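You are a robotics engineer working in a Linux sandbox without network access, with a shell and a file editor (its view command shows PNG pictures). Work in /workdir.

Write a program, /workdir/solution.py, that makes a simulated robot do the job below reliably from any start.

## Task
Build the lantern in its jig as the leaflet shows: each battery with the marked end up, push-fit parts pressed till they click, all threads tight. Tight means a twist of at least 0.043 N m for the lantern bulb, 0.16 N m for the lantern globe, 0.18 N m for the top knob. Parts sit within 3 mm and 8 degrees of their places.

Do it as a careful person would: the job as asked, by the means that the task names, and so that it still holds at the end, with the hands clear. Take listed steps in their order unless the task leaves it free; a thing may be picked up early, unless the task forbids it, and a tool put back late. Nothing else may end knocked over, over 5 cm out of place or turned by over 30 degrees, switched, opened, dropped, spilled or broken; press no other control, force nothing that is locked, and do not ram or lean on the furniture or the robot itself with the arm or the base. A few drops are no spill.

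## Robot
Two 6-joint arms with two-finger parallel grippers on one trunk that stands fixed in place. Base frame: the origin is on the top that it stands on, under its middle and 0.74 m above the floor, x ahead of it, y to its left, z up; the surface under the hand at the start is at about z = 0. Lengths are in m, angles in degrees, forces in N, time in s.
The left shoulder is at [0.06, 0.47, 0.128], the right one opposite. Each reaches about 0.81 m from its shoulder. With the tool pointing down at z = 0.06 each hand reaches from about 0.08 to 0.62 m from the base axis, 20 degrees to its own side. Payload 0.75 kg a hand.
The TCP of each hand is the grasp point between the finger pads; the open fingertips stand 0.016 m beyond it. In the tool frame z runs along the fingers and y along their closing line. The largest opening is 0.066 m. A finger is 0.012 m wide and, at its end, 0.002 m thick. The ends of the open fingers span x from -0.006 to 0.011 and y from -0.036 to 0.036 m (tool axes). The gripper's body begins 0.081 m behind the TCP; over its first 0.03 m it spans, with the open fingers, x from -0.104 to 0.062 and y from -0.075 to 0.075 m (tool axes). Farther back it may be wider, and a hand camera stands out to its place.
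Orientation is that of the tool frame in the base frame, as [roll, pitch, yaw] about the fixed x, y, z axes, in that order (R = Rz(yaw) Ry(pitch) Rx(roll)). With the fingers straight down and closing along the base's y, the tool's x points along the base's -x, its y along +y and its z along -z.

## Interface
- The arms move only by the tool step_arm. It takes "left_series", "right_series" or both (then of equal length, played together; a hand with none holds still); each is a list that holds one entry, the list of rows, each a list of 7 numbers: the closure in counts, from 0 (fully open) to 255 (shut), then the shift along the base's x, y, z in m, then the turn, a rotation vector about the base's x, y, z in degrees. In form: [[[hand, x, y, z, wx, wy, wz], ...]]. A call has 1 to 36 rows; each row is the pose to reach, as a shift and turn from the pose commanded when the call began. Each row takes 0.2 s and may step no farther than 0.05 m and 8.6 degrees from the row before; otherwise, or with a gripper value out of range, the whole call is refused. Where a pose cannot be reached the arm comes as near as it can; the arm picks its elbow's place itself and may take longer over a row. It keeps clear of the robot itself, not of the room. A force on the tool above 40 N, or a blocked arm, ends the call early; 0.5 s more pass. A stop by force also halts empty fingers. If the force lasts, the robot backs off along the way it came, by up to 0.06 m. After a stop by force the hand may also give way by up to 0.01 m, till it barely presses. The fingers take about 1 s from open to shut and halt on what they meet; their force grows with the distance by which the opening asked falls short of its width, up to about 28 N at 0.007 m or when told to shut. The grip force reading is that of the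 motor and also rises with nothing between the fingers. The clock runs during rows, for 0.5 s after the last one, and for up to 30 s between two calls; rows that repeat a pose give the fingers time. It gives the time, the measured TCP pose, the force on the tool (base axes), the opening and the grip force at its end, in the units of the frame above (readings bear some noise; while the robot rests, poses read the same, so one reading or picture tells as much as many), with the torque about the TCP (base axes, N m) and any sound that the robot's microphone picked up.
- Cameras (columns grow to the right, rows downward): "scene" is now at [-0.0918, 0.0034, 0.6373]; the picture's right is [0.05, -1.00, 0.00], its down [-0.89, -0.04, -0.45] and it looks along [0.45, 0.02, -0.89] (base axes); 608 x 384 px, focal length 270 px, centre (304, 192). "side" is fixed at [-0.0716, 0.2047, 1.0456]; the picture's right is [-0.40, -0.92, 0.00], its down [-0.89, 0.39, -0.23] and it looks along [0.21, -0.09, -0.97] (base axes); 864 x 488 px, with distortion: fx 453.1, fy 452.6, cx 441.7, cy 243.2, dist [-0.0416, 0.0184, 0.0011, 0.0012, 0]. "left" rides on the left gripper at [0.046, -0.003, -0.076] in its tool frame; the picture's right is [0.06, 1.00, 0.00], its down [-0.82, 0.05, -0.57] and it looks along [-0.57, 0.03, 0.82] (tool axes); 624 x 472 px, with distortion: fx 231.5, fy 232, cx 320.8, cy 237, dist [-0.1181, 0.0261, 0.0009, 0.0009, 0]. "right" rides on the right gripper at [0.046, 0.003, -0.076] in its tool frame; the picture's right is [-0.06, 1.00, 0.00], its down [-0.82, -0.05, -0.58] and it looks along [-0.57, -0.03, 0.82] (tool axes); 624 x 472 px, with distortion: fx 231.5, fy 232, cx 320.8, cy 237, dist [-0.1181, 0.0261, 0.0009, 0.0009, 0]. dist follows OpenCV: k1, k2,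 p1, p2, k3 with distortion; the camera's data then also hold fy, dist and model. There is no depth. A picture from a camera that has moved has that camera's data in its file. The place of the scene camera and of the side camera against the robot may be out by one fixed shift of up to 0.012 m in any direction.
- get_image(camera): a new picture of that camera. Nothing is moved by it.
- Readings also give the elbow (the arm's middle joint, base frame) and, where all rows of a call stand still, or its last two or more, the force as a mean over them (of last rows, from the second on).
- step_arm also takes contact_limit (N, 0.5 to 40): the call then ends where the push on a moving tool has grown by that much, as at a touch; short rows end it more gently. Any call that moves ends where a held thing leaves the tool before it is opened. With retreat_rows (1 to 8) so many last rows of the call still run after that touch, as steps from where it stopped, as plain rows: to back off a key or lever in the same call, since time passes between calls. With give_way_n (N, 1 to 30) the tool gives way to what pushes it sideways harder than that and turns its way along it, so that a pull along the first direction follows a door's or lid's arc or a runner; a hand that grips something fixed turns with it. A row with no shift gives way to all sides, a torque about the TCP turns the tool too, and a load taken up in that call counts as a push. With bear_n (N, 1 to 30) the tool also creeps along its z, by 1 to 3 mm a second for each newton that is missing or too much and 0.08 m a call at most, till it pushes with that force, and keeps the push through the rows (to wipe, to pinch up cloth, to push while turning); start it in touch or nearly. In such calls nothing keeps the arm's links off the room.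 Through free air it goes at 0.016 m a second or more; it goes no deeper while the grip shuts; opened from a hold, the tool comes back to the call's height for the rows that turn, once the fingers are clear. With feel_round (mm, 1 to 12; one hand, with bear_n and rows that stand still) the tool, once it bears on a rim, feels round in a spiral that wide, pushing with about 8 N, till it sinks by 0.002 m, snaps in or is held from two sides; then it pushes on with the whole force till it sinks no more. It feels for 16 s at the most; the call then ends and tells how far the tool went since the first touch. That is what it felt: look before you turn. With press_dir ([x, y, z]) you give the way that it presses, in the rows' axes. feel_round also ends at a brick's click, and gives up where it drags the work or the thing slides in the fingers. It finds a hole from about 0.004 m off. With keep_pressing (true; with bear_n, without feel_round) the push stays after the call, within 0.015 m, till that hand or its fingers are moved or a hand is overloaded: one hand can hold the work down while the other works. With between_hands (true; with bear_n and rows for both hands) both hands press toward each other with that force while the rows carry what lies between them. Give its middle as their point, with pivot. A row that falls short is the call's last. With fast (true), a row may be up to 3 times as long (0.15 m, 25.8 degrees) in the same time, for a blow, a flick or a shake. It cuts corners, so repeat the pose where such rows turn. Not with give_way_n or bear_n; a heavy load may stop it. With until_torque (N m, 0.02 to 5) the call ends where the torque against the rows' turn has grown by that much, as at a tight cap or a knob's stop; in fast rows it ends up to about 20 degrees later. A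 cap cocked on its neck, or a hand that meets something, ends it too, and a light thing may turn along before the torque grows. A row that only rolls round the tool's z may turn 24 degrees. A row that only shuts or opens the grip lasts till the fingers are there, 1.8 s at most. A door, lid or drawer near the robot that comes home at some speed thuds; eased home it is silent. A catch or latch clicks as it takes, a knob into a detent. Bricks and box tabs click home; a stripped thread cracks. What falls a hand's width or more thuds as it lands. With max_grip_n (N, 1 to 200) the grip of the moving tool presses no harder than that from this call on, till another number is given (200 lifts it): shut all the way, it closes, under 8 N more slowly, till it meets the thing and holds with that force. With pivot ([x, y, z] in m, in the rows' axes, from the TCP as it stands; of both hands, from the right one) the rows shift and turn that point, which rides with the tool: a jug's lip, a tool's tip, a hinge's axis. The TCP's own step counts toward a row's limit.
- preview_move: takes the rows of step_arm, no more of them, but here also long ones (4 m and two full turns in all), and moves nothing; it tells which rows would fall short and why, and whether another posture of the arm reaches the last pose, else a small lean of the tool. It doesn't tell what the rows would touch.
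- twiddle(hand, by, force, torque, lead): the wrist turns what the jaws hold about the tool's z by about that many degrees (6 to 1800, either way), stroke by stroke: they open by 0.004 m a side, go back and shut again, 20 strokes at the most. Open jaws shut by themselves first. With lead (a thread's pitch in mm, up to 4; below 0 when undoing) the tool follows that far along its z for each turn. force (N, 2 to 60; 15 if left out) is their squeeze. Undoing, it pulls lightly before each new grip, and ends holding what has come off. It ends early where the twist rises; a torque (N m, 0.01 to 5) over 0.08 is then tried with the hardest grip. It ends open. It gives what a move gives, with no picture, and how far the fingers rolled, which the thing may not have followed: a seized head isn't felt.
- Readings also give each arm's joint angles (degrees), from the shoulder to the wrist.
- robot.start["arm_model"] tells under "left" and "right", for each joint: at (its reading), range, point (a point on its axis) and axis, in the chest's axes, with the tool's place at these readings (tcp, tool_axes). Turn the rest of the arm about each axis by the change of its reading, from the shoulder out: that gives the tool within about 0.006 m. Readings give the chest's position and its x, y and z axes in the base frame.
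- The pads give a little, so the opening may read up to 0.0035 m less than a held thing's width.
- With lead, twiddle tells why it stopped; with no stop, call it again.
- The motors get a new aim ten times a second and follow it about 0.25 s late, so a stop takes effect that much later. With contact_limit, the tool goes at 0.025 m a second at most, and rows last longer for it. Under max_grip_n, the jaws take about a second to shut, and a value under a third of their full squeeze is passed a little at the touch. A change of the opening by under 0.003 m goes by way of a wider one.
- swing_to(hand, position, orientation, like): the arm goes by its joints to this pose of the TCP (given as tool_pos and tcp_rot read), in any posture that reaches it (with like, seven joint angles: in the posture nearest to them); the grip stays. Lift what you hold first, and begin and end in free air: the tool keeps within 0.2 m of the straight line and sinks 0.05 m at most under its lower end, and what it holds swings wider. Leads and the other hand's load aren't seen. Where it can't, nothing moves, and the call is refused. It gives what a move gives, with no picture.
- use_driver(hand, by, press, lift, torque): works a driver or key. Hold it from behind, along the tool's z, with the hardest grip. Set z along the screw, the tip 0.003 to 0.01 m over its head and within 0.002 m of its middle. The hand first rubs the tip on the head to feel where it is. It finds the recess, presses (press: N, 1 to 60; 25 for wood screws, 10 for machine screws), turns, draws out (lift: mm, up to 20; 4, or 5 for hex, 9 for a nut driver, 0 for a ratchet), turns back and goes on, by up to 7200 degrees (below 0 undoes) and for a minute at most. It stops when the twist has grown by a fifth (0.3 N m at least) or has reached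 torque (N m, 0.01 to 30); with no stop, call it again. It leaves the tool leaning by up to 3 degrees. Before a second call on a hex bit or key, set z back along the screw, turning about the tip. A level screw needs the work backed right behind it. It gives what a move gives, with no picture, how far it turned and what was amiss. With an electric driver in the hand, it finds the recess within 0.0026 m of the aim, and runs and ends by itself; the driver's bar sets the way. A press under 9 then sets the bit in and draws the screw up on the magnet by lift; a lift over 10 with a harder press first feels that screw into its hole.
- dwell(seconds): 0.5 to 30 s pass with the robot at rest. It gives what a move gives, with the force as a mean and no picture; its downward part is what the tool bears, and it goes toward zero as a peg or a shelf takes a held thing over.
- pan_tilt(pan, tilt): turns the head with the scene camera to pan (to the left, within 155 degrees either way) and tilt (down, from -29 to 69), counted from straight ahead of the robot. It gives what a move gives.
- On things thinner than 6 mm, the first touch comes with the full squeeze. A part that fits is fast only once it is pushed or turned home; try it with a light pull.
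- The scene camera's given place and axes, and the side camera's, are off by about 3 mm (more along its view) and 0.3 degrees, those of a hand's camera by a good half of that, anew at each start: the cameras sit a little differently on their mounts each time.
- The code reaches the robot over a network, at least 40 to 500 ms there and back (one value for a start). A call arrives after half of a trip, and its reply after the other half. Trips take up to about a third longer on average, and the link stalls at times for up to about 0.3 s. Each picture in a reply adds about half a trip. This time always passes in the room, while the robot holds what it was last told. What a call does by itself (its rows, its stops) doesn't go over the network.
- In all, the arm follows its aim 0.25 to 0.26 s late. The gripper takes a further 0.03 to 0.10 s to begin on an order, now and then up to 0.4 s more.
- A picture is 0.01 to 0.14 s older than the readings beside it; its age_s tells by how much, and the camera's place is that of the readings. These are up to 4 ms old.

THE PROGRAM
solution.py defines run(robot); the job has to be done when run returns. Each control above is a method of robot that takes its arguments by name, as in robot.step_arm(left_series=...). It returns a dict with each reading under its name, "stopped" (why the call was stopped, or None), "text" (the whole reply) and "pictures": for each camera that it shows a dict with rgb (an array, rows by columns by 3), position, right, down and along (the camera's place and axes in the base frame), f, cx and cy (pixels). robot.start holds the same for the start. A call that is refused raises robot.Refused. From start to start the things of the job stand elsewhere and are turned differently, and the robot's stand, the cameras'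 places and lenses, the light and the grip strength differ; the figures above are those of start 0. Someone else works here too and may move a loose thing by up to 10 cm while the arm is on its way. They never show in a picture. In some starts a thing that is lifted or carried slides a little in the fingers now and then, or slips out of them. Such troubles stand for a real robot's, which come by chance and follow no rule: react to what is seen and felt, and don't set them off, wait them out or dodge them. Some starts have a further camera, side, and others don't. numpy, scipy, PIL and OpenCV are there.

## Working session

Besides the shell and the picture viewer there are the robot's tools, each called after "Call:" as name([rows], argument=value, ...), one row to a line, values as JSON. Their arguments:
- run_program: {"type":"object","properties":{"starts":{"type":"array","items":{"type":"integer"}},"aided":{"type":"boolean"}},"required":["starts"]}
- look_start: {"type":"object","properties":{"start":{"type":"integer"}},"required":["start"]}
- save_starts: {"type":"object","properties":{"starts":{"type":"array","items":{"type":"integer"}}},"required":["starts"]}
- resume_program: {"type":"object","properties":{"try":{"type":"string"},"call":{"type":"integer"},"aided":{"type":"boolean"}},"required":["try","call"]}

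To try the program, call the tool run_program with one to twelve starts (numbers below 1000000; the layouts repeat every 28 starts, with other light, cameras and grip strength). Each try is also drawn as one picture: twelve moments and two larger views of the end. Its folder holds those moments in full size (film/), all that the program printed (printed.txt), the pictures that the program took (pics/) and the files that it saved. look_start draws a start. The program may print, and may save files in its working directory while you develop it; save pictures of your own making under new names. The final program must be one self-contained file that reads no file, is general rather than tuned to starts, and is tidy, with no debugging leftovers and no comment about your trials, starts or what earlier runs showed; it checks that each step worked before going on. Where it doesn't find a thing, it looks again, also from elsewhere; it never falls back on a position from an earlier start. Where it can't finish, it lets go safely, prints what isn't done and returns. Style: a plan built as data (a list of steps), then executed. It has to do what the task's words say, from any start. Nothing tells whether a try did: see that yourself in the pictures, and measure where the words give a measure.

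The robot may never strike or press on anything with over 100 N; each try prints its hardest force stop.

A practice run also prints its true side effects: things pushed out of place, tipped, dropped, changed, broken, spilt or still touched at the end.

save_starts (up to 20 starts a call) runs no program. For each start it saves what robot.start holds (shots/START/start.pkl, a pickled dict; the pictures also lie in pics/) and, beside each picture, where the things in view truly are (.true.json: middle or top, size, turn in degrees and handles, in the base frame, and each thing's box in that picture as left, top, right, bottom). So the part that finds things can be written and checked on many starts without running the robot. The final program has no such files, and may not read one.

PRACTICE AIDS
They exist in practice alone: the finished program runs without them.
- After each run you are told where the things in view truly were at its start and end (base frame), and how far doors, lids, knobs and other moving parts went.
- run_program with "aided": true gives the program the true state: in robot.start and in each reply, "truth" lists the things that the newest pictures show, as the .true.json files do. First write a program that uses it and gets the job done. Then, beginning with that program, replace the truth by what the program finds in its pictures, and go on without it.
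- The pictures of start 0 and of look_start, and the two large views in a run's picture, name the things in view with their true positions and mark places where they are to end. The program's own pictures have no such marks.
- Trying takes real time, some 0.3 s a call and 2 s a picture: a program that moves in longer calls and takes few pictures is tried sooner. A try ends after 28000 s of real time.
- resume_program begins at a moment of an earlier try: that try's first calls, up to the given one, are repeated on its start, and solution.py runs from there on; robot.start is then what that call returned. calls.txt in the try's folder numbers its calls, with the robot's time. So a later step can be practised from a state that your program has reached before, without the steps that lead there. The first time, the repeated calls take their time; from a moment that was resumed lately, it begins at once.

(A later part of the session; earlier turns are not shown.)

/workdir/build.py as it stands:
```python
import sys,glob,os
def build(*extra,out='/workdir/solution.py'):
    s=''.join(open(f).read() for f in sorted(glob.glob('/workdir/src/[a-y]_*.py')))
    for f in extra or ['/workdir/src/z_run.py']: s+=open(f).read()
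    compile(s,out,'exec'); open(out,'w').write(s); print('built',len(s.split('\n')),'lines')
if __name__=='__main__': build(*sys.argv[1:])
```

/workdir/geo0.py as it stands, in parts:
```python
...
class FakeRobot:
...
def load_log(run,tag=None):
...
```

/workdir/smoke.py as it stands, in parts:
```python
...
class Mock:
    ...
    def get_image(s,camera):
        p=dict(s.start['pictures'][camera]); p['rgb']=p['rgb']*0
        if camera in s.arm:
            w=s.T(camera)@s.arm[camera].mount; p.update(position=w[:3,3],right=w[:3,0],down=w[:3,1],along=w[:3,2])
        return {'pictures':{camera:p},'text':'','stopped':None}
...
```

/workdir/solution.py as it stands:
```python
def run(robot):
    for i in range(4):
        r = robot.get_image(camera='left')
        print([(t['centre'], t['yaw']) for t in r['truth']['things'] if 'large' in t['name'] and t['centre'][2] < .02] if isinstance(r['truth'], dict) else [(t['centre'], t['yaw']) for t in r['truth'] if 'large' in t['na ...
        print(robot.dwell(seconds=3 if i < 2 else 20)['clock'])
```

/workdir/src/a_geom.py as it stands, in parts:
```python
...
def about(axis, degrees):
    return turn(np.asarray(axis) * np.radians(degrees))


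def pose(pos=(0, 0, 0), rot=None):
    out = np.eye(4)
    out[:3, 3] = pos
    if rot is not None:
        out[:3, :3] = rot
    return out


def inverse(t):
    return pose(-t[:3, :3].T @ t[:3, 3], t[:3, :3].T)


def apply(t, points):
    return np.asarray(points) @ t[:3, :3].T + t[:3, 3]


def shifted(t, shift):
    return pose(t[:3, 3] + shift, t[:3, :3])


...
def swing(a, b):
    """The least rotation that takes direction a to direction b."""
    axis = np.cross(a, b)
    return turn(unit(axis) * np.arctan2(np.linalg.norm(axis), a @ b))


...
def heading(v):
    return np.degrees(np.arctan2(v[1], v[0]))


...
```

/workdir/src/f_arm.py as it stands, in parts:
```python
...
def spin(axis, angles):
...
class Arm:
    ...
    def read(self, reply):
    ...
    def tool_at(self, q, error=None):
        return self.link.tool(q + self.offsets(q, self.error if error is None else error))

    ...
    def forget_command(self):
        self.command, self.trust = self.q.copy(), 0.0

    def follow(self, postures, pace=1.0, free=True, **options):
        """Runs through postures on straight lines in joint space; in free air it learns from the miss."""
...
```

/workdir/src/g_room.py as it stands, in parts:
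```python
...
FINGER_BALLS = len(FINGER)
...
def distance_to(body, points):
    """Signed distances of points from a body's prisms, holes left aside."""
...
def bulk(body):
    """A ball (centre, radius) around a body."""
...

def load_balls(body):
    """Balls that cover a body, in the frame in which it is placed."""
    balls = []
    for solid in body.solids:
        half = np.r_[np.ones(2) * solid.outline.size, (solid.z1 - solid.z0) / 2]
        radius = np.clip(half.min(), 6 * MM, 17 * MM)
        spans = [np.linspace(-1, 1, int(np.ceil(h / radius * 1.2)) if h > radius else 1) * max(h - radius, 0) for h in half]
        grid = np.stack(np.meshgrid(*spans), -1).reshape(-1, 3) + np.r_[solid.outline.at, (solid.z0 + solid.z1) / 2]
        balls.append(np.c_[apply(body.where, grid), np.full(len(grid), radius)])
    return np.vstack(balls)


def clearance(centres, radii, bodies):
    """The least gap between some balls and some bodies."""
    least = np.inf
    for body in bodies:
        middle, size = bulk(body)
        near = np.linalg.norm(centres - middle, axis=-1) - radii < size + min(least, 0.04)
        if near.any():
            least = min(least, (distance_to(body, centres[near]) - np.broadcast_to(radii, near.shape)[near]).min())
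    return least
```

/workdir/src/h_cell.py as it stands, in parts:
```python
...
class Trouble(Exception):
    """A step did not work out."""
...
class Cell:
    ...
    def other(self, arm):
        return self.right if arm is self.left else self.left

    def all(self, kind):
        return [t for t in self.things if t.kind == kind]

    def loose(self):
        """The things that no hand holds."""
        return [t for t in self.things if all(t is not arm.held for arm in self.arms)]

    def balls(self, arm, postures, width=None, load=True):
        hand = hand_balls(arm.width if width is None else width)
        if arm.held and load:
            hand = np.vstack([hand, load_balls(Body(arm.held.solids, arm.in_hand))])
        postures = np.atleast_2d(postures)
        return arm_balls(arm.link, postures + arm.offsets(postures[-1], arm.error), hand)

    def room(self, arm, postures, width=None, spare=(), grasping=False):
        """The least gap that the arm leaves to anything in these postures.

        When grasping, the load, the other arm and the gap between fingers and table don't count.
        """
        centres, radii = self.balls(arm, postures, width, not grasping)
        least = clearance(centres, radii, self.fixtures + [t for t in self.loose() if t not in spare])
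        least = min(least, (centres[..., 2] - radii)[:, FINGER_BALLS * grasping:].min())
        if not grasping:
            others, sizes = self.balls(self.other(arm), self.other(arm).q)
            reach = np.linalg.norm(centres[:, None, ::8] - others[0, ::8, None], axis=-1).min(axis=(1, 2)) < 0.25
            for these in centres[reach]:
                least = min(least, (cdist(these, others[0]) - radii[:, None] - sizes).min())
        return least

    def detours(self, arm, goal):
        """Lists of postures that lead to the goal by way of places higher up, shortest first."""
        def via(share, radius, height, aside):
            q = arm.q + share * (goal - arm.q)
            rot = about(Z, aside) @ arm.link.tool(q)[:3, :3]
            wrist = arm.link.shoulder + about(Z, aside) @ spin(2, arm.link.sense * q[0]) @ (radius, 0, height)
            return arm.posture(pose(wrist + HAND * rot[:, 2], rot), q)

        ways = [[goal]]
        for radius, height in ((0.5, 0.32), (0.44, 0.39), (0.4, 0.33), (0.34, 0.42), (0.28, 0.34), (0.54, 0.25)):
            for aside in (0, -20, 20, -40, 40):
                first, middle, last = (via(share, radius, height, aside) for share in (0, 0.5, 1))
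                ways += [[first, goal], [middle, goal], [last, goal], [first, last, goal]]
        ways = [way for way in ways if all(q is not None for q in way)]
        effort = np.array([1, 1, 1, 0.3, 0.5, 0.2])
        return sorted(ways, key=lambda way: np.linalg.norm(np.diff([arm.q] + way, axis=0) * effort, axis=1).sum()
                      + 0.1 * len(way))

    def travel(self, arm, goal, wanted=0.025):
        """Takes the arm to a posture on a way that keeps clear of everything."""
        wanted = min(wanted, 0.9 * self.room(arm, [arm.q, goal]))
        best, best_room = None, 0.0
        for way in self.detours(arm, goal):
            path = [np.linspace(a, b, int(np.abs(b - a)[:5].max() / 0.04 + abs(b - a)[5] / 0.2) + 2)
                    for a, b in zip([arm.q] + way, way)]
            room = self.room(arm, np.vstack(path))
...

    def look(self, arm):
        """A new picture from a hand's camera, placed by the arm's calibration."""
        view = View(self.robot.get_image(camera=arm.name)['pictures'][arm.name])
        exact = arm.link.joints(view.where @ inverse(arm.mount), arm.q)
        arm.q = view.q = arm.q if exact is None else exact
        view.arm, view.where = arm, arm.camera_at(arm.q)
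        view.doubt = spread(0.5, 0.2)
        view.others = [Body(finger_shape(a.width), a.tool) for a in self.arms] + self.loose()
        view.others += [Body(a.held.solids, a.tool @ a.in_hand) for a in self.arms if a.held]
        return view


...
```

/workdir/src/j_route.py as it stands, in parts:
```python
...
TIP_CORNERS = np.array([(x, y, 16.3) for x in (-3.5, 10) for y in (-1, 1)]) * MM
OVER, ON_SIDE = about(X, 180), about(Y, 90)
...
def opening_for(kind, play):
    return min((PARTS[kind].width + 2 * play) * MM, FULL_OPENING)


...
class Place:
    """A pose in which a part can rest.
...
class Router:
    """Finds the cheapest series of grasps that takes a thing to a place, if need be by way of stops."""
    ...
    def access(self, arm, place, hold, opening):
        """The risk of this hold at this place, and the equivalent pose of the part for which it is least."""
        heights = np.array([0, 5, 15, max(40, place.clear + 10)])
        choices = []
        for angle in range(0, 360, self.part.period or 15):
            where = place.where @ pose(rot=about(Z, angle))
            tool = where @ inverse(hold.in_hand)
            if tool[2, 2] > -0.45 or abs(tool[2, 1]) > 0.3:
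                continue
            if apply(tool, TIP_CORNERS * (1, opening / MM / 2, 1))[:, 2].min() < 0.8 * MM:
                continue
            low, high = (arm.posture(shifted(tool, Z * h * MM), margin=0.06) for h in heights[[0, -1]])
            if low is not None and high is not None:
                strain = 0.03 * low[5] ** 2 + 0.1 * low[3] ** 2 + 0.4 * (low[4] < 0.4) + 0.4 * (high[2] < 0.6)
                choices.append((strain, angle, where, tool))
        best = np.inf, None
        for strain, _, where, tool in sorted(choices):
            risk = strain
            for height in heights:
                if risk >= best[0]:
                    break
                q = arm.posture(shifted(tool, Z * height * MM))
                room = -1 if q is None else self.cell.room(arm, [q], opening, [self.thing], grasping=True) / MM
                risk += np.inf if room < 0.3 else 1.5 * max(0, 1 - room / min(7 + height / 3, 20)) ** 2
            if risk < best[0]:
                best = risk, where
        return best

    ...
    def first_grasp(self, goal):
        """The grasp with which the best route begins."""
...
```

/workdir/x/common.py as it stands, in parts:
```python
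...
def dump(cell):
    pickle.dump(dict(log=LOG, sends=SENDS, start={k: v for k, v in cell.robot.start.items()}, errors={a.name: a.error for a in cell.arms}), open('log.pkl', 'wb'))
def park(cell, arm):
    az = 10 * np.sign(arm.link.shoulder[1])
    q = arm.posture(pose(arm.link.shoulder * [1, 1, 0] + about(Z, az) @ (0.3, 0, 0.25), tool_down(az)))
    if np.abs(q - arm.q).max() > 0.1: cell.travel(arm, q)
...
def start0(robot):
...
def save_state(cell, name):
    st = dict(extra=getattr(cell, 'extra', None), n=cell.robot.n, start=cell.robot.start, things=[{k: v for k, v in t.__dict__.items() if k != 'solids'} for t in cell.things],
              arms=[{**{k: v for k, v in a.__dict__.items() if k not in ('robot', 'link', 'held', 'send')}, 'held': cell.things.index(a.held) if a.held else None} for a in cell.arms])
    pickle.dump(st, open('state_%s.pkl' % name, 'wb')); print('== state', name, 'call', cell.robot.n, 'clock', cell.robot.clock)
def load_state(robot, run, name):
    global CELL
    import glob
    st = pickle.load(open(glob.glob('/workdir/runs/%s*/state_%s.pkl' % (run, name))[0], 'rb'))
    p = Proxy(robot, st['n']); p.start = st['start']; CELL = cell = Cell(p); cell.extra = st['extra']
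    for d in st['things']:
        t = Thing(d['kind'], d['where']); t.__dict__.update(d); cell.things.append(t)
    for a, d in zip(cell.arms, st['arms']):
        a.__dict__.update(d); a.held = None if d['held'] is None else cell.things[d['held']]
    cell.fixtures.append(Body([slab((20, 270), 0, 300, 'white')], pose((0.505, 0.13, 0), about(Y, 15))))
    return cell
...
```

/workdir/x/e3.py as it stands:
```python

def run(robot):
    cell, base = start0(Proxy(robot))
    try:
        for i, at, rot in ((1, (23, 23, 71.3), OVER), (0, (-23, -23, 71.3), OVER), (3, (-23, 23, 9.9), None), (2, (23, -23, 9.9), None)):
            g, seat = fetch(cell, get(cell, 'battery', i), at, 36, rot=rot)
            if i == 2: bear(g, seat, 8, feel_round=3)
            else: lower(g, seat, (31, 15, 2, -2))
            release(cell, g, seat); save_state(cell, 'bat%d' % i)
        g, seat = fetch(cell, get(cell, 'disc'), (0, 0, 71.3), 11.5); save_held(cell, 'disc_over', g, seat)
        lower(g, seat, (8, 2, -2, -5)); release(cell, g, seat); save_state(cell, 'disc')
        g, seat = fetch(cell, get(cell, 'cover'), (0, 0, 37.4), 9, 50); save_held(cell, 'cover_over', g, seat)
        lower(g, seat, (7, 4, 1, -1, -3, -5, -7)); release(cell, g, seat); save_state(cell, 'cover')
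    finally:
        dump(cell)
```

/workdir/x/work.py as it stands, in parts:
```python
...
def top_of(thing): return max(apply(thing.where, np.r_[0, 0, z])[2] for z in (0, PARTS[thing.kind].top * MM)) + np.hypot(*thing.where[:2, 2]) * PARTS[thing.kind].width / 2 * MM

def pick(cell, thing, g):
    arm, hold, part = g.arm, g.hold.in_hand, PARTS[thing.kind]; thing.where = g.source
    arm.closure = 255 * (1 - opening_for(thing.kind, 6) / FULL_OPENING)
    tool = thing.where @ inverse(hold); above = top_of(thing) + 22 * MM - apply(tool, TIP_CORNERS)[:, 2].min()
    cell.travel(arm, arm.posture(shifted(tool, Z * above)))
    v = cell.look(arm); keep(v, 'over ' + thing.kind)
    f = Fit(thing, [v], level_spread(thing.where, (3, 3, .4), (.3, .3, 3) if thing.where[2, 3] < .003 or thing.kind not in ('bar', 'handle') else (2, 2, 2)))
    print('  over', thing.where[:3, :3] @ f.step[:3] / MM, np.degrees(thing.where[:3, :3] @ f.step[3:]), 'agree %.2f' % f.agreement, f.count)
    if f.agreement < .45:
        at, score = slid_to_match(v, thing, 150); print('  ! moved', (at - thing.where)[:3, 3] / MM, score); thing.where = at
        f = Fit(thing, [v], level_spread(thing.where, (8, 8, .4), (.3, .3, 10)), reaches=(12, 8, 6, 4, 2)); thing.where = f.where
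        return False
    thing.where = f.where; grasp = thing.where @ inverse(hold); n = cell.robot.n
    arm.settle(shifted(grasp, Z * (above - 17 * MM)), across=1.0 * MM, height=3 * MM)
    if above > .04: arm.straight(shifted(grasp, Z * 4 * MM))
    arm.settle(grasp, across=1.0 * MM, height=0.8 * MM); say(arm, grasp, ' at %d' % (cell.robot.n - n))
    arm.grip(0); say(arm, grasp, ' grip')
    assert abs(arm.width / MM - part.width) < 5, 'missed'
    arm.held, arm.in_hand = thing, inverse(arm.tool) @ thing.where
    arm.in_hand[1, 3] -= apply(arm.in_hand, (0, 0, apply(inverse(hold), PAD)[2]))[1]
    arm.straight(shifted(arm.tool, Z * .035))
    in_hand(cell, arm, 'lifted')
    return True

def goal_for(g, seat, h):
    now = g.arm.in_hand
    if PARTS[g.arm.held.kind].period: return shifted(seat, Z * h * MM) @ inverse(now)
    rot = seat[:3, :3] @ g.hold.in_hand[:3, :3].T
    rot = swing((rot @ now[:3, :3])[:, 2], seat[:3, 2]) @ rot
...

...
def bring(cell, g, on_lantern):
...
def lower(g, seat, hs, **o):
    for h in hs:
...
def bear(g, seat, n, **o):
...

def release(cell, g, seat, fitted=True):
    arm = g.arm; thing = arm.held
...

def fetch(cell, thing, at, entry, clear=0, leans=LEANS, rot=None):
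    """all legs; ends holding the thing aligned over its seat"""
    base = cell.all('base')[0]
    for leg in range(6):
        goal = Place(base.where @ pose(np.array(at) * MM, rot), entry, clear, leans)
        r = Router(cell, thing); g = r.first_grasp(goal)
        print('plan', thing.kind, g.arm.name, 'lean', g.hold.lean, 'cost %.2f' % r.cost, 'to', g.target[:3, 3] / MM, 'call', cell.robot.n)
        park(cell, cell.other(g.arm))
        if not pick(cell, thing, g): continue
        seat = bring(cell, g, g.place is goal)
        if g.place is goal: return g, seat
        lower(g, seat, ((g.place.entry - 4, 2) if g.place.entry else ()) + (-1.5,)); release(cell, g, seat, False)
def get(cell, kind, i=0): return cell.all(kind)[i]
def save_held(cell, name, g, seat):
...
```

Call:
resume_program(try="012_start0", call=19, aided=true)

```text
start 0: the program ran to its end; ended at 80 s after 8 calls; force stops 0; side effects: none; picture: runs/013_start0/film.png
truly, at the start (base frame, m): large battery middle [0.203, -0.061, 0.031], turned 83.0 degrees; large battery middle [0.096, 0.149, 0.031], turned 46.0 degrees; large battery middle [0.169, 0.167, 0.031], turned 113.0 degrees; large battery middle [0.277, 0.288, 0.031], turned -63.0 degrees; contact disc middle [0.083, 0.28, 0.008], turned 47.0 degrees; reflector cone middle [0.231, -0.199, 0.014], turned 151.0 degrees; diffuser tube middle [0.41, 0.03, 0.024], turned -138.0 degrees; globe gasket middle [0.407, 0.17, 0.004], turned 115.0 degrees; lantern hood middle [0.311, 0.433, 0.009], turned 146.0 degrees; sealing washer middle [0.259, -0.009, 0.004], turned -105.0 degrees; battery cover middle [0.39, 0.28, 0.045], turned -90.0 degrees; switch button middle [0.258, -0.12, 0.008], turned 47.0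 degrees; lantern bulb middle [0.299, -0.277, 0.019], turned 102.0 degrees; lantern globe middle [0.153, 0.065, 0.062], turned 131.0 degrees; guard bar middle [0.322, -0.049, 0.058], turned -79.0 degrees; guard bar middle [0.331, -0.094, 0.058], turned -79.0 degrees
truly, at the end (base frame, m): large battery middle [0.203, -0.061, 0.031], turned 83.0 degrees; large battery middle [0.176, 0.345, 0.016], turned -46.0 degrees; large battery middle [0.169, 0.167, 0.031], turned 113.0 degrees; large battery middle [0.277, 0.288, 0.031], turned -63.0 degrees; contact disc middle [0.083, 0.28, 0.008], turned 47.0 degrees; reflector cone middle [0.231, -0.199, 0.014], turned 151.0 degrees; diffuser tube middle [0.41, 0.03, 0.024], turned -138.0 degrees; globe gasket middle [0.407, 0.17, 0.004], turned 115.0 degrees; lantern hood middle [0.311, 0.433, 0.009], turned 146.0 degrees; sealing washer middle [0.259, -0.009, 0.004], turned -105.0 degrees; battery cover middle [0.39, 0.28, 0.045], turned -90.0 degrees; switch button middle [0.258, -0.12, 0.008], turned 47.0 degrees; lantern bulb middle [0.299, -0.277, 0.019], turned 102.0 degrees; lantern globe middle [0.153, 0.065, 0.062], turned 131.0 degrees; guard bar middle [0.322, -0.049, 0.058], turned -79.0 degrees; guard bar middle [0.331, -0.094, 0.058], turned -79.0 degrees
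[([0.176, 0.345, 0.016], -46.0)]
35.3
[([0.176, 0.345, 0.016], -46.0)]
39.0
[([0.176, 0.345, 0.016], -46.0)]
59.6
[([0.176, 0.345, 0.016], -46.0)]
80.3
```

```bash
cd /workdir; python3 - <<'EOF'
p='/workdir/src/g_room.py'; s=open(p).read()
s=s[:s.index("def clearance")]+'''def clearance(centres, radii, bodies):
    """For each posture, the least gap between its balls and some bodies, up to 0.04 m."""
    least = np.full(len(centres), 0.04)
    for body in bodies:
        middle, size = bulk(body)
        posture, ball = np.nonzero(np.linalg.norm(centres - middle, axis=-1) - radii < size + least[:, None])
        if len(ball):
            np.minimum.at(least, posture, distance_to(body, centres[posture, ball]) - radii[ball])
    return least
'''
open(p,'w').write(s)
p='/workdir/src/h_cell.py'; s=open(p).read()
a=s.index("    def room(self"); b=s.index("    def look(")
s=s[:a]+'''    def room(self, arm, postures, width=None, spare=(), grasping=False):
        """The gap that the arm leaves to anything in each of these postures.

        When grasping, the load, the other arm and the gap between fingers and table don't count.
        """
        centres, radii = self.balls(arm, postures, width, not grasping)
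        least = clearance(centres, radii, self.fixtures + [t for t in self.loose() if t not in spare])
        least = np.minimum(least, (centres[..., 2] - radii)[:, FINGER_BALLS * grasping:].min(axis=1))
        if not grasping:
            others, sizes = self.balls(self.other(arm), self.other(arm).q)
            apart = np.linalg.norm(centres[:, None, ::8] - others[0, ::8, None], axis=-1).min(axis=(1, 2))
            for i in np.flatnonzero(apart < 0.25):
                least[i] = min(least[i], (cdist(centres[i], others[0]) - radii[:, None] - sizes).min())
        return least

    def waypoints(self, arm, goal):
        """Postures above the arm and above its goal, and drawn-in ones between the two."""
        found = [arm.posture(shifted(arm.tool_at(q), Z * up), q) for q in (arm.q, goal) for up in (0.03, 0.07, 0.12, 0.2)]
        wrists = ((0.5, 0.32), (0.44, 0.39), (0.4, 0.26), (0.34, 0.42), (0.28, 0.34), (0.54, 0.25))
        for share, (radius, height), aside in product((0, 0.5, 1), wrists, (0, -25, 25)):
            q = arm.q + share * (goal - arm.q)
            wrist = arm.link.shoulder + about(Z, aside) @ spin(2, arm.link.sense * q[0]) @ (radius, 0, height)
            rot = about(Z, aside) @ arm.link.tool(q)[:3, :3]
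            for rot in [rot] + [swing(rot[:, 2], -Z) @ rot] * bool(rot[2, 2] > -0.9):
                found.append(arm.posture(pose(wrist + HAND * rot[:, 2], rot), q))
        return [q for q in found if q is not None]

    def way(self, arm, goal, wanted=0.025):
        """A short series of postures that leads to the goal with room to spare."""
        nodes = np.array([arm.q, goal] + self.waypoints(arm, goal))
        ends, end_rooms = arm.link.tool(nodes[:2])[:, :3, 3], self.room(arm, nodes[:2])

        def shortfall(postures):
            eased = np.minimum(0.9 * end_rooms, end_rooms - MM) + 0.2 * cdist(arm.link.tool(postures)[:, :3, 3], ends)
            return np.maximum(np.minimum(eased.min(axis=1), wanted) - self.room(arm, postures), 0)

        nodes = nodes[shortfall(nodes) < 5 * MM]
        effort = nodes * (1, 1, 1, 0.3, 0.5, 0.2)
        costs, checked = cdist(effort, effort) + 0.1, set()
        while True:
            total, before = shortest_path(costs, indices=0, return_predecessors=True)
            if not np.isfinite(total[1]):
                raise Trouble(f'the {arm.name} arm finds no free way')
            path = [1]
            while path[0]:
                path.insert(0, before[path[0]])
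            unchecked = set(zip(path, path[1:])) - checked
            if not unchecked:
                return list(nodes[path[1:]])
            for a, b in unchecked:
                count = int((np.abs(nodes[b] - nodes[a]) / (0.03, 0.03, 0.03, 0.08, 0.06, 0.15)).max()) + 3
                short = shortfall(np.linspace(nodes[a], nodes[b], count)).max() / MM
                costs[a, b] += np.inf if short > 15 else (short / 5) ** 2
            checked |= unchecked

    def travel(self, arm, goal):
        """Takes the arm to a posture on a way that keeps clear of everything."""
        stopped = 'out of reach' if goal is None else arm.follow(self.way(arm, goal))
        if stopped:
            raise Trouble(f'the {arm.name} arm did not get there: {stopped}')

'''+s[b:]
open(p,'w').write(s)
p='/workdir/src/j_route.py'; s=open(p).read()
s=s.replace("[self.thing], grasping=True) / MM","[self.thing], grasping=True)[0] / MM")
open(p,'w').write(s)
EOF
cat > t_route.py <<'EOF'
from geo0 import *
exec(open('x/common.py').read()); exec(open('x/work.py').read())
D=pickle.load(open('runs/007_start0/log.pkl','rb'))
cell,base=start0(FakeRobot(D['start']))
def trav(arm,q):
    t0=time.time(); w=cell.way(arm,q); P=np.vstack([np.linspace(a,b,30) for a,b in zip([arm.q]+w,w)]); r=cell.room(arm,P)
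    print('     way',len(w),'room min %.0f ends %.0f %.0f maxz %.0f t %.1f'%(r.min()/MM,r[0]/MM,r[-1]/MM,arm.link.tool(P)[:,2,3].max()/MM,time.time()-t0),np.degrees(q).round()); arm.q=q
cell.travel=trav
S=lambda x,y,z,rot=None: base.where@pose(np.array([x,y,z])*MM,rot)
seats=[('battery',1,Place(S(23,23,71.3,OVER),36)),('battery',0,Place(S(-23,-23,71.3,OVER),36)),('battery',2,Place(S(-23,23,9.9),36)),('battery',3,Place(S(23,-23,9.9),36)),
('disc',0,Place(S(0,0,71.3),11.5)),('cover',0,Place(S(0,0,37.4),9,50)),('cone',0,Place(S(0,0,98),29)),('button',0,Place(S(-43.3,0,91.8),9,15)),('bulb',0,Place(S(0,0,116),12,leans=[0])),
('tube',0,Place(S(0,0,119),8,36)),('gasket',0,Place(S(0,0,91.8),14.5,78)),('globe',0,Place(S(0,0,100),7,70,leans=[0])),*[('bar',i,Place(S(*POSTS[i],91.8),9.6)) for i in range(4)],
('hood',0,Place(S(0,0,188),36)),('washer',0,Place(S(0,0,206),18)),('knob',0,Place(S(0,0,214),10,leans=[0])),('handle',0,Place(S(0,0,194),9))]
for kind,i,goal in seats[:int(sys.argv[1])]:
    t=cell.all(kind)[i]
    for leg in range(4):
        t0=time.time(); r=Router(cell,t); g=r.first_grasp(goal); arm=g.arm
        print(kind,g.arm.name,'lean',g.hold.lean,'cost %.2f'%r.cost,'to',g.target[:3,3]/MM,g.target[:3,2],'%.1fs'%(time.time()-t0))
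        park(cell,cell.other(arm)); t.where=g.source; arm.width=opening_for(kind,6)
        tool=t.where@inverse(g.hold.in_hand); above = top_of(t) + 22 * MM - apply(tool, TIP_CORNERS)[:, 2].min()
        trav(arm,arm.posture(shifted(tool,Z*above))); arm.held,arm.in_hand=t,g.hold.in_hand; arm.q=arm.posture(shifted(tool,Z*.035))
        trav(arm,arm.posture(goal_for(g,g.target,g.place.clear+18))); arm.held=None
        t.where=g.target; arm.q=arm.posture(goal_for.__globals__['shifted'](t.where@inverse(g.hold.in_hand),Z*max(.04,g.place.clear*MM+.01)))
        if g.place is goal: break
EOF
python3 t_route.py 6
```

```text
battery left lean -38 cost 4.95 to [168.29 318.29  16.4 ] [0.71 0.71 0.  ] 6.0s
     way 2 room min 13 ends 13 40 maxz 350 t 0.2 [-10. -11.  98.   1.  95.   2.]
     way 1 room min 26 ends 40 26 maxz 263 t 0.0 [ 59.   4. 119.  39.  75.  54.]
     way 3 room min 16 ends 29 16 maxz 163 t 0.1 [   5.   11.  135.   32.   84. -143.]
battery left lean 45 cost 2.42 to [325.4 138.6  71.3] [ 0. -0. -1.] 0.5s
     way 3 room min 17 ends 17 28 maxz 102 t 0.1 [ 87.  -3. 140. -31.  81. -33.]
     way 3 room min 11 ends 24 11 maxz 248 t 0.1 [ 69.  26.  86. -39.  93. 119.]
battery left lean 45 cost 5.04 to [211.71 361.71  16.4 ] [-0.71 -0.71  0.  ] 9.1s
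     way 3 room min 24 ends 25 24 maxz 183 t 0.2 [ 61.  27.  88.  52.  53. -90.]
     way 3 room min 18 ends 23 18 maxz 328 t 0.5 [ 87.   3. 142. -32.  75. -29.]
battery left lean -38 cost 2.48 to [279.4  92.6  71.3] [ 0. -0. -1.] 0.7s
     way 3 room min 23 ends 23 23 maxz 110 t 0.1 [   5.    6.  134.   31.   89. -140.]
     way 3 room min 11 ends 33 11 maxz 237 t 0.3 [42. 18. 96. 41. 75. 70.]
battery left lean 0 cost 1.60 to [279.4 138.6   9.9] [0. 0. 1.] 0.9s
     way 2 room min 25 ends 26 25 maxz 129 t 0.1 [ 68.  -1. 116.   1.  67.   6.]
     way 2 room min 11 ends 35 11 maxz 121 t 0.1 [56. 11. 97.  1. 74.  9.]
battery left lean 0 cost 1.59 to [325.4  92.6   9.9] [0. 0. 1.] 0.7s
     way 1 room min 24 ends 26 25 maxz 111 t 0.0 [ 38.  -7. 124.   1.  66.   6.]
     way 3 room min 11 ends 35 11 maxz 188 t 0.2 [55. 23. 80.  1. 80.  7.]
disc left lean 0 cost 1.04 to [302.4 115.6  71.3] [0. 0. 1.] 0.6s
     way 2 room min 24 ends 26 24 maxz 188 t 0.1 [ 80. -20. 147.   1.  56.   3.]
     way 2 room min 14 ends 30 14 maxz 151 t 0.1 [ 56.  16.  89.   1.  77. -52.]
cover left lean 0 cost 1.01 to [302.4 115.6  37.4] [0. 0. 1.] 1.0s
     way 1 room min 26 ends 37 30 maxz 132 t 0.0 [ 29.   9.  99.   1.  75. -33.]
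     way 2 room min 20 ends 25 20 maxz 188 t 0.1 [55. 15. 81.  1. 87. -7.]
```

```bash
cd /workdir; python3 build.py x/common.py x/work.py x/e3.py
```

```text
built 1407 lines
```

Call:
run_program(starts=[0], aided=true)

```text
start 0: the program crashed; ended at 60 s after 38 calls; force stops 0; side effects: lt tub is still touched; picture: runs/014_start0/film.png
truly, at the start (base frame, m): large battery middle [0.203, -0.061, 0.031], turned 83.0 degrees; large battery middle [0.096, 0.149, 0.031], turned 46.0 degrees; large battery middle [0.169, 0.167, 0.031], turned 113.0 degrees; large battery middle [0.277, 0.288, 0.031], turned -63.0 degrees; contact disc middle [0.083, 0.28, 0.008], turned 47.0 degrees; reflector cone middle [0.231, -0.199, 0.014], turned 151.0 degrees; diffuser tube middle [0.41, 0.03, 0.024], turned -138.0 degrees; globe gasket middle [0.407, 0.17, 0.004], turned 115.0 degrees; lantern hood middle [0.311, 0.433, 0.009], turned 146.0 degrees; sealing washer middle [0.259, -0.009, 0.004], turned -105.0 degrees; battery cover middle [0.39, 0.28, 0.045], turned -90.0 degrees; switch button middle [0.258, -0.12, 0.008], turned 47.0 degrees; lantern bulb middle [0.299, -0.277, 0.019], turned 102.0 degrees; lantern globe middle [0.153, 0.065, 0.062], turned 131.0 degrees; guard bar middle [0.322, -0.049, 0.058], turned -79.0 degrees; guard bar middle [0.331, -0.094, 0.058], turned -79.0 degrees
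truly, at the end (base frame, m): large battery middle [0.203, -0.061, 0.031], turned 83.0 degrees; large battery middle [0.318, 0.138, 0.041], turned -167.0 degrees; large battery middle [0.169, 0.167, 0.031], turned 113.0 degrees; large battery middle [0.277, 0.288, 0.031], turned -63.0 degrees; contact disc middle [0.083, 0.28, 0.008], turned 47.0 degrees; reflector cone middle [0.231, -0.199, 0.014], turned 151.0 degrees; diffuser tube middle [0.41, 0.03, 0.024], turned -138.0 degrees; globe gasket middle [0.407, 0.17, 0.004], turned 115.0 degrees; lantern hood middle [0.311, 0.433, 0.009], turned 146.0 degrees; sealing washer middle [0.259, -0.009, 0.004], turned -105.0 degrees; battery cover middle [0.39, 0.28, 0.045], turned -90.0 degrees; switch button middle [0.258, -0.12, 0.008], turned 47.0 degrees; lantern bulb middle [0.299, -0.277, 0.019], turned 102.0 degrees; lantern globe middle [0.153, 0.065, 0.062], turned 131.0 degrees; guard bar middle [0.322, -0.049, 0.058], turned -79.0 degrees; guard bar middle [0.331, -0.094, 0.058], turned -79.0 degrees
 grip      miss [ 0.19 -0.31  0.29] rot [ 0.09 -0.09  0.13] F [-0.5 -1.4  1.5] w 31.6
  in hand lifted [-0.09 -0.57  3.27] [-0.05  1.48 -0.05] agree 1.00 65 sd [0.14 0.37 0.23 0.39 0.16 1.49] w 31.6
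  in hand above [-0.89 -2.77 -2.75] [ 1.   -0.81  0.74] agree 0.69 63 sd [0.19 0.66 0.69 0.68 0.21 1.49] w 31.6
  aligned True 4 [-1.38 -0.68  1.55] F [ 1.5 -0.7  0.6]
   to -1.5 [-1.48 -0.61  1.07] F [-1.9  1.4 12. ]
  after [-1.23  0.52 -0.85] [-0.15  0.15  1.05] agree 0.89 81
plan battery left lean 45 cost 2.42 to [325.4 138.6  71.3] call 19
  over [ 0.61  1.17 -0.64] [-0.17  0.17  1.33] agree 0.72 83
 at 3      miss [-0.01 -0.15  0.38] rot [ 0.03  0.18 -0.07] F [0.5 1.1 2.2] w 44.6
 grip      miss [ 0.09 -0.04  0.57] rot [ 0.1   0.11 -0.06] F [ 0.4  1.7 -0.4] w 31.6
  in hand lifted [-0.48 -0.91 -1.6 ] [-0.07 -1.51  0.07] agree 0.81 73 sd [0.3  0.16 0.14 0.23 0.42 1.49] w 31.6
  in hand above [ 0.01  0.1  -0.76] [-0.11  0.09  0.1 ] agree 0.75 64 sd [0.44 0.15 0.2  0.21 0.53 1.49] w 31.6
  lantern [ 0.09 -0.52  0.  ] [0.01 0.   0.09] seen [ 0.17 -1.25 -0.03 -0.06  0.03  0.05] agree 0.84 148
  aligned True 5 [ 0.44 -0.04 38.52] F [ 0.4 -1.6 -4.7]
   to 31 [-0.31  1.12 31.1 ] F [ 0.  -1.9  1.6]
   to 15 [ 0.04  0.62 15.32] F [ 0.  -2.7  1.2]
   to 2 [-0.36  0.99  2.36] F [ 0.4 -2.3  1. ]
   to -2 [-0.02  1.12  0.35] F [-2.3 -4.5  9.4]
Traceback (most recent call last):
  File "solution.py", line 1400, in run
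    release(cell, g, seat); save_state(cell, 'bat%d' % i)
    ~~~~~~~^^^^^^^^^^^^^^^
  File "solution.py", line 1365, in release
    up = max(top_of(t) for t in [thing] + lantern(cell)[1] * fitted) + 15 * MM - apply(arm.tool, TIP_CORNERS)[:, 2].min()
         ~~~^^^^^^^^^^^^^^^^^^^^^^^^^^^^^^^^^^^^^^^^^^^^^^^^^^^^^^^^
  File "solution.py", line 1365, in <genexpr>
    up = max(top_of(t) for t in [thing] + lantern(cell)[1] * fitted) + 15 * MM - apply(arm.tool, TIP_CORNERS)[:, 2].min()
             ~~~~~~^^^
  File "solution.py", line 1304, in top_of
    def top_of(thing): return max(apply(thing.where, np.r_[0, 0, z])[2] for z in (0, PARTS[thing.kind].top * MM)) + np.hypot(*thing.where[:2, 2]) * PARTS[thing.kind].width / 2 * MM
                                                                                     ~~~~~^^^^^^^^^^^^
KeyError: 'base'
```

```bash
cd /workdir; python3 - <<'EOF'
p='/workdir/x/work.py'; s=open(p).read()
a=s.index("def top_of"); b=s.index("def pick")
s=s[:a]+s[b:]; open(p,'w').write(s)
p='/workdir/src/g_room.py'; s=open(p).read()
s=s.replace('''def load_balls''','''def top_of(body):
    """The height of a body's highest point, at most."""
    lean = np.hypot(*body.where[2, :2])
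    return max(apply(body.where, (*solid.outline.at, z))[2] + lean * np.linalg.norm(solid.outline.size)
               for solid in body.solids for z in (solid.z0, solid.z1))


def load_balls''')
open(p,'w').write(s)
EOF
python3 build.py x/common.py x/work.py x/e3.py; python3 t_route.py 1 | head -3
```

```text
built 1412 lines
battery left lean -38 cost 4.95 to [168.29 318.29  16.4 ] [0.71 0.71 0.  ] 6.4s
     way 2 room min 13 ends 13 40 maxz 350 t 0.2 [-10. -11.  98.   1.  95.   2.]
     way 1 room min 26 ends 40 26 maxz 263 t 0.0 [ 59.   4. 119.  39.  75.  54.]
```

Call:
run_program(starts=[0], aided=true)

```text
start 0: the program crashed; ended at 111 s after 68 calls; force stops 0; side effects: none; picture: runs/015_start0/film.png
truly, at the start (base frame, m): large battery middle [0.203, -0.061, 0.031], turned 83.0 degrees; large battery middle [0.096, 0.149, 0.031], turned 46.0 degrees; large battery middle [0.169, 0.167, 0.031], turned 113.0 degrees; large battery middle [0.277, 0.288, 0.031], turned -63.0 degrees; contact disc middle [0.083, 0.28, 0.008], turned 47.0 degrees; reflector cone middle [0.231, -0.199, 0.014], turned 151.0 degrees; diffuser tube middle [0.41, 0.03, 0.024], turned -138.0 degrees; globe gasket middle [0.407, 0.17, 0.004], turned 115.0 degrees; lantern hood middle [0.311, 0.433, 0.009], turned 146.0 degrees; sealing washer middle [0.259, -0.009, 0.004], turned -105.0 degrees; battery cover middle [0.39, 0.28, 0.045], turned -90.0 degrees; switch button middle [0.258, -0.12, 0.008], turned 47.0 degrees; lantern bulb middle [0.299, -0.277, 0.019], turned 102.0 degrees; lantern globe middle [0.153, 0.065, 0.062], turned 131.0 degrees; guard bar middle [0.322, -0.049, 0.058], turned -79.0 degrees; guard bar middle [0.331,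 -0.094, 0.058], turned -79.0 degrees
truly, at the end (base frame, m): large battery middle [0.179, 0.353, 0.031], turned 95.0 degrees; large battery middle [0.317, 0.137, 0.041], turned -166.0 degrees; large battery middle [0.169, 0.167, 0.031], turned 113.0 degrees; large battery middle [0.277, 0.288, 0.031], turned -63.0 degrees; contact disc middle [0.083, 0.28, 0.008], turned 47.0 degrees; reflector cone middle [0.231, -0.199, 0.014], turned 151.0 degrees; diffuser tube middle [0.41, 0.03, 0.024], turned -138.0 degrees; globe gasket middle [0.407, 0.17, 0.004], turned 115.0 degrees; lantern hood middle [0.311, 0.433, 0.009], turned 146.0 degrees; sealing washer middle [0.259, -0.009, 0.004], turned -105.0 degrees; battery cover middle [0.39, 0.28, 0.045], turned -90.0 degrees; switch button middle [0.258, -0.12, 0.008], turned 47.0 degrees; lantern bulb middle [0.299, -0.277, 0.019], turned 102.0 degrees; lantern globe middle [0.153, 0.065, 0.062], turned 131.0 degrees; guard bar middle [0.322, -0.049, 0.058], turned -79.0 degrees; guard bar middle [0.331, -0.094, 0.058], turned -79.0 degrees
 [ 0.41  0.19 38.64] F [ 2.  -2.4 -4.8]
   to 31 [ 0.49  0.91 31.77] F [ 1.  -1.6  1. ]
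   to 15 [ 0.1   0.99 16.89] F [ 0.7 -2.4  0.9]
   to 2 [-0.03  0.63  3.54] F [ 1.  -2.5  0. ]
   to -2 [0.4  0.17 0.23] F [ 0.9 -1.   1.2]
  after [-0.8  -1.09 -0.55] [-0.2  -0.89 -0.  ] agree 0.72 34
== state bat1 call 41 clock 62.4
plan battery left lean 45 cost 5.04 to [211.71 361.71  16.4 ] call 41
  over [-0.66 -0.47 -0.24] [-0.17 -0.01 -0.  ] agree 0.61 85
 at 3      miss [ 0.27 -0.85 -0.45] rot [-0.21 -0.28 -0.03] F [ 0.7 -1.9  2.7] w 44.6
 grip      miss [ 0.38 -0.85 -0.35] rot [-0.21 -0.28 -0.03] F [-0.4  1.1 -0.2] w 31.9
  in hand lifted [-1.22 -0.82  0.01] [ 0.01 -0.34 -0.01] agree 0.88 70 sd [0.15 0.09 0.09 0.16 0.18 1.49] w 31.9
  in hand above [ 0.01 -0.1  -0.2 ] [ 0.09 -0.17 -0.09] agree 0.75 70 sd [0.19 0.09 0.24 0.16 0.34 1.49] w 31.9
  aligned True 3 [ 0.63 -0.56  3.2 ] F [ 0.9  4.4 -0.5]
   to -1.5 [ 0.69 -1.58  0.3 ] F [ 0.9 -0.2  2.1]
  after [ 0.11 -1.03 -1.27] [-0.5   0.56 -0.22] agree 0.88 80
plan battery left lean -38 cost 2.48 to [279.43  92.17  71.3 ] call 58
  over [ 2.36  0.86 -0.11] [ 0.01 -0.01 -0.63] agree 0.75 83
 at 4      miss [ 0.23  0.23 -0.38] rot [-0.11 -0.24 -0.15] F [-3.5  0.1  1.7] w 45.0
 grip      miss [-0.19  0.22 -0.1 ] rot [-0.11 -0.03 -0.18] F [-0.6  0.  -0.1] w 31.9
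  in hand lifted [-0.95 -1.1   0.57] [-0.15  0.09 -0.12] agree 0.96 71 sd [0.08 0.1  0.21 0.26 0.14 1.49] w 31.9
   >> 68 stopped in row 9 (left hand): the held thing left the tool; the commanded pose is now the measured one
Traceback (most recent call last):
  File "solution.py", line 1402, in run
    g, seat = fetch(cell, get(cell, 'battery', i), at, 36, rot=rot)
              ~~~~~^^^^^^^^^^^^^^^^^^^^^^^^^^^^^^^^^^^^^^^^^^^^^^^^
  File "solution.py", line 1388, in fetch
    seat = bring(cell, g, g.place is goal)
  File "solution.py", line 1350, in bring
    cell.travel(arm, arm.posture(goal_for(g, seat, clear + 18)))
    ~~~~~~~~~~~^^^^^^^^^^^^^^^^^^^^^^^^^^^^^^^^^^^^^^^^^^^^^^^^^
  File "solution.py", line 974, in travel
    raise Trouble(f'the {arm.name} arm did not get there: {stopped}')
<run_path>.Trouble: the left arm did not get there: stopped in row 9 (left hand): the held thing left the tool; the commanded pose is now the measured one
```

```bash
cd /workdir; tail -4 runs/015_start0/calls.txt | cut -c1-300; python3 - <<'EOF'
from geo0 import *
views,cell,D=load_log('015')
s=D['sends']
print(len(s))
import cv2
im=cv2.imread('runs/015_start0/film.png'); print(im.shape)
EOF
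```

```text
65 107.5 s step_arm
66 108.7 s step_arm
67 108.8 s get_image
68 111.5 s step_arm
0
(1000, 1280, 3)
```

View /workdir/runs/015_start0/film.png

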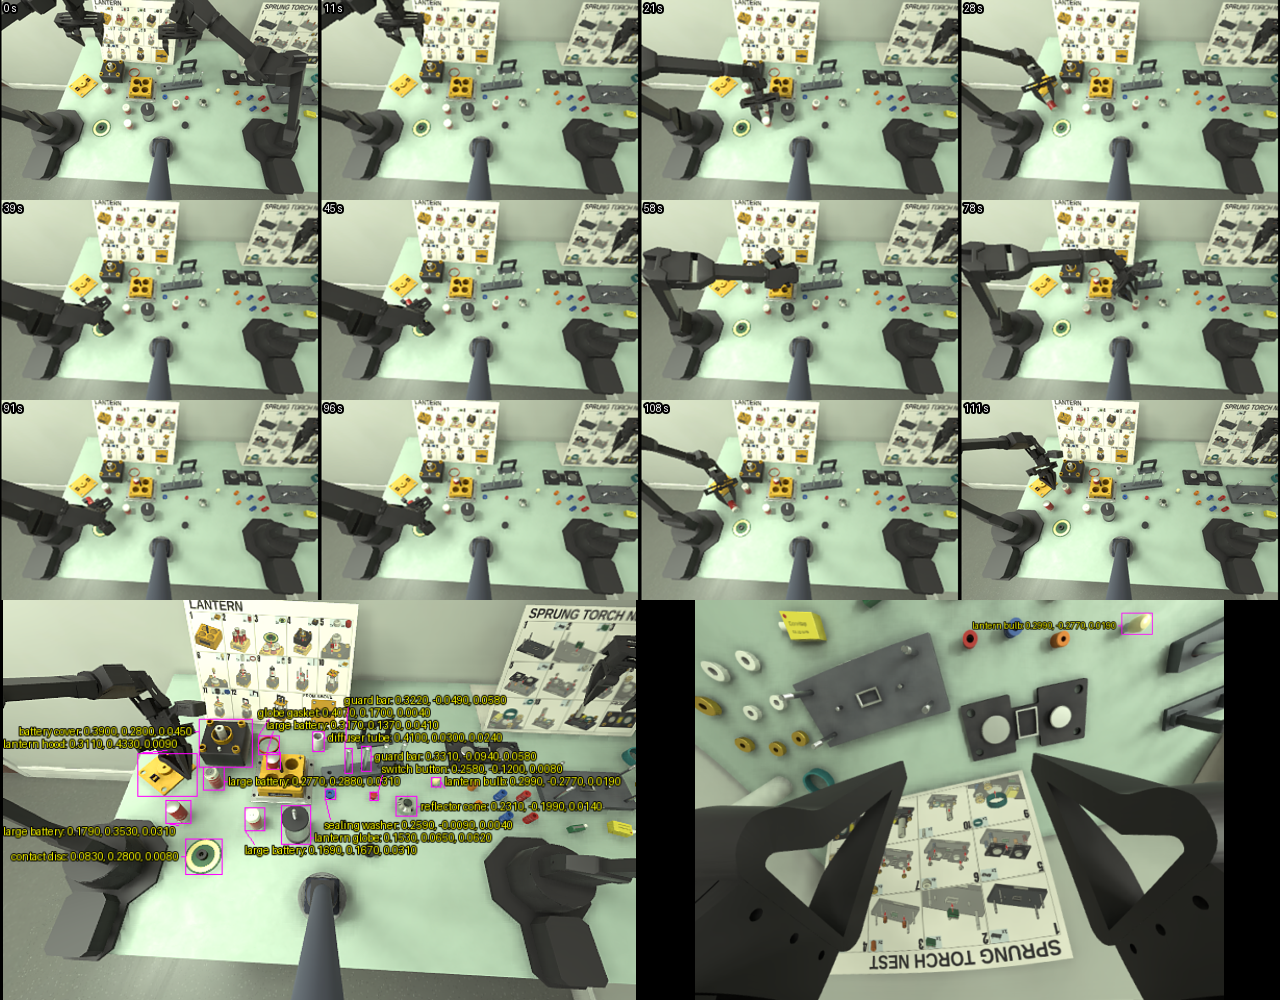

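```bash
cd /workdir; python3 - <<'EOF'
p='/workdir/x/work.py'; s=open(p).read()
a=s.index("def fetch"); b=s.index("def get(")
s=s[:a]+'''NAMES = dict(battery='large battery', disc='contact disc', cone='reflector cone', tube='diffuser tube', gasket='globe gasket', hood='lantern hood', washer='sealing washer', cover='battery cover',
             button='switch button', bulb='lantern bulb', globe='lantern globe', bar='guard bar', knob='top knob', handle='handle')
def refind(cell, thing):
    tr = cell.robot.get_image(camera='scene')['truth']; tr = tr['things'] if isinstance(tr, dict) else tr
    c = [t for t in tr if NAMES[thing.kind] in t['name']]; mid = lambda t: apply(t.where, (0, 0, PARTS[t.kind].top / 2 * MM))
    c = max(c, key=lambda c: min([np.linalg.norm(np.array(c['centre']) - mid(t)) for t in cell.all(thing.kind) if t is not thing], default=0))
    print('  ! refound', c); at = np.array(c['centre']) + (.0078, .001, 0); top = PARTS[thing.kind].top * MM
    assert c['tilt'] < 10 or c['tilt'] > 170
    thing.where = pose((at[0], at[1], 0), about(Z, heading(thing.where[:3, 0]))) if c['tilt'] < 10 else pose((at[0], at[1], top), OVER)

def fetch(cell, thing, at, entry, clear=0, leans=LEANS, rot=None):
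    """all legs; ends holding the thing aligned over its seat"""
    base = cell.all('base')[0]
    for leg in range(8):
        goal = Place(base.where @ pose(np.array(at) * MM, rot), entry, clear, leans)
        r = Router(cell, thing); g = r.first_grasp(goal)
        print('plan', thing.kind, g.arm.name, 'lean', g.hold.lean, 'cost %.2f' % r.cost, 'to', g.target[:3, 3] / MM, 'call', cell.robot.n)
        park(cell, cell.other(g.arm))
        try:
            if not pick(cell, thing, g):
                park(cell, g.arm); refind(cell, thing); continue
            seat = bring(cell, g, g.place is goal)
        except Trouble as e:
            if 'left the tool' not in str(e): raise
            g.arm.held = None; cell.things.remove(thing); park(cell, g.arm); cell.things.append(thing); refind(cell, thing); continue
        if g.place is goal: return g, seat
        lower(g, seat, ((g.place.entry - 4, 2) if g.place.entry else ()) + (-1.5,)); release(cell, g, seat, False)
def free(cell, kind): return [t for t in cell.all(kind) if not t.fitted][0]
'''+s[b:]
open(p,'w').write(s)
p='/workdir/x/common.py'; s=open(p).read()
s=s.replace("a.held = None if d['held'] is None else cell.things[d['held']]","a.held = None if d['held'] is None else cell.things[d['held']]\n        if abs(robot.start['clock'] - max(x['reply']['clock'] for x in st['arms'])) > 2.5: print('! later moment'); a.read(robot.start); a.forget_command()")
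open(p,'w').write(s)
EOF
cat > x/e3.py <<'EOF'

def run(robot):
    cell = load_state(robot, '015', 'bat1'); cell.robot.n = 68
    get(cell, 'battery', 0).where = pose((.187, .354, .0614), OVER)
    try:
        for i, at, rot in ((0, (-23, -23, 71.3), OVER), (1, (-23, 23, 9.9), None), (2, (23, -23, 9.9), None)):
            g, seat = fetch(cell, free(cell, 'battery'), at, 36, rot=rot)
            if i == 2: bear(g, seat, 8, feel_round=3)
            else: lower(g, seat, (31, 15, 2, -2))
            release(cell, g, seat); save_state(cell, 'bat%d' % i)
        g, seat = fetch(cell, get(cell, 'disc'), (0, 0, 71.3), 11.5); save_held(cell, 'disc_over', g, seat)
        lower(g, seat, (8, 2, -2, -5)); release(cell, g, seat); save_state(cell, 'disc')
        g, seat = fetch(cell, get(cell, 'cover'), (0, 0, 37.4), 9, 50); save_held(cell, 'cover_over', g, seat)
        lower(g, seat, (7, 4, 1, -1, -3, -5, -7)); release(cell, g, seat); save_state(cell, 'cover')
    finally:
        dump(cell)
EOF
python3 build.py x/common.py x/work.py x/e3.py
```

```text
built 1430 lines
```

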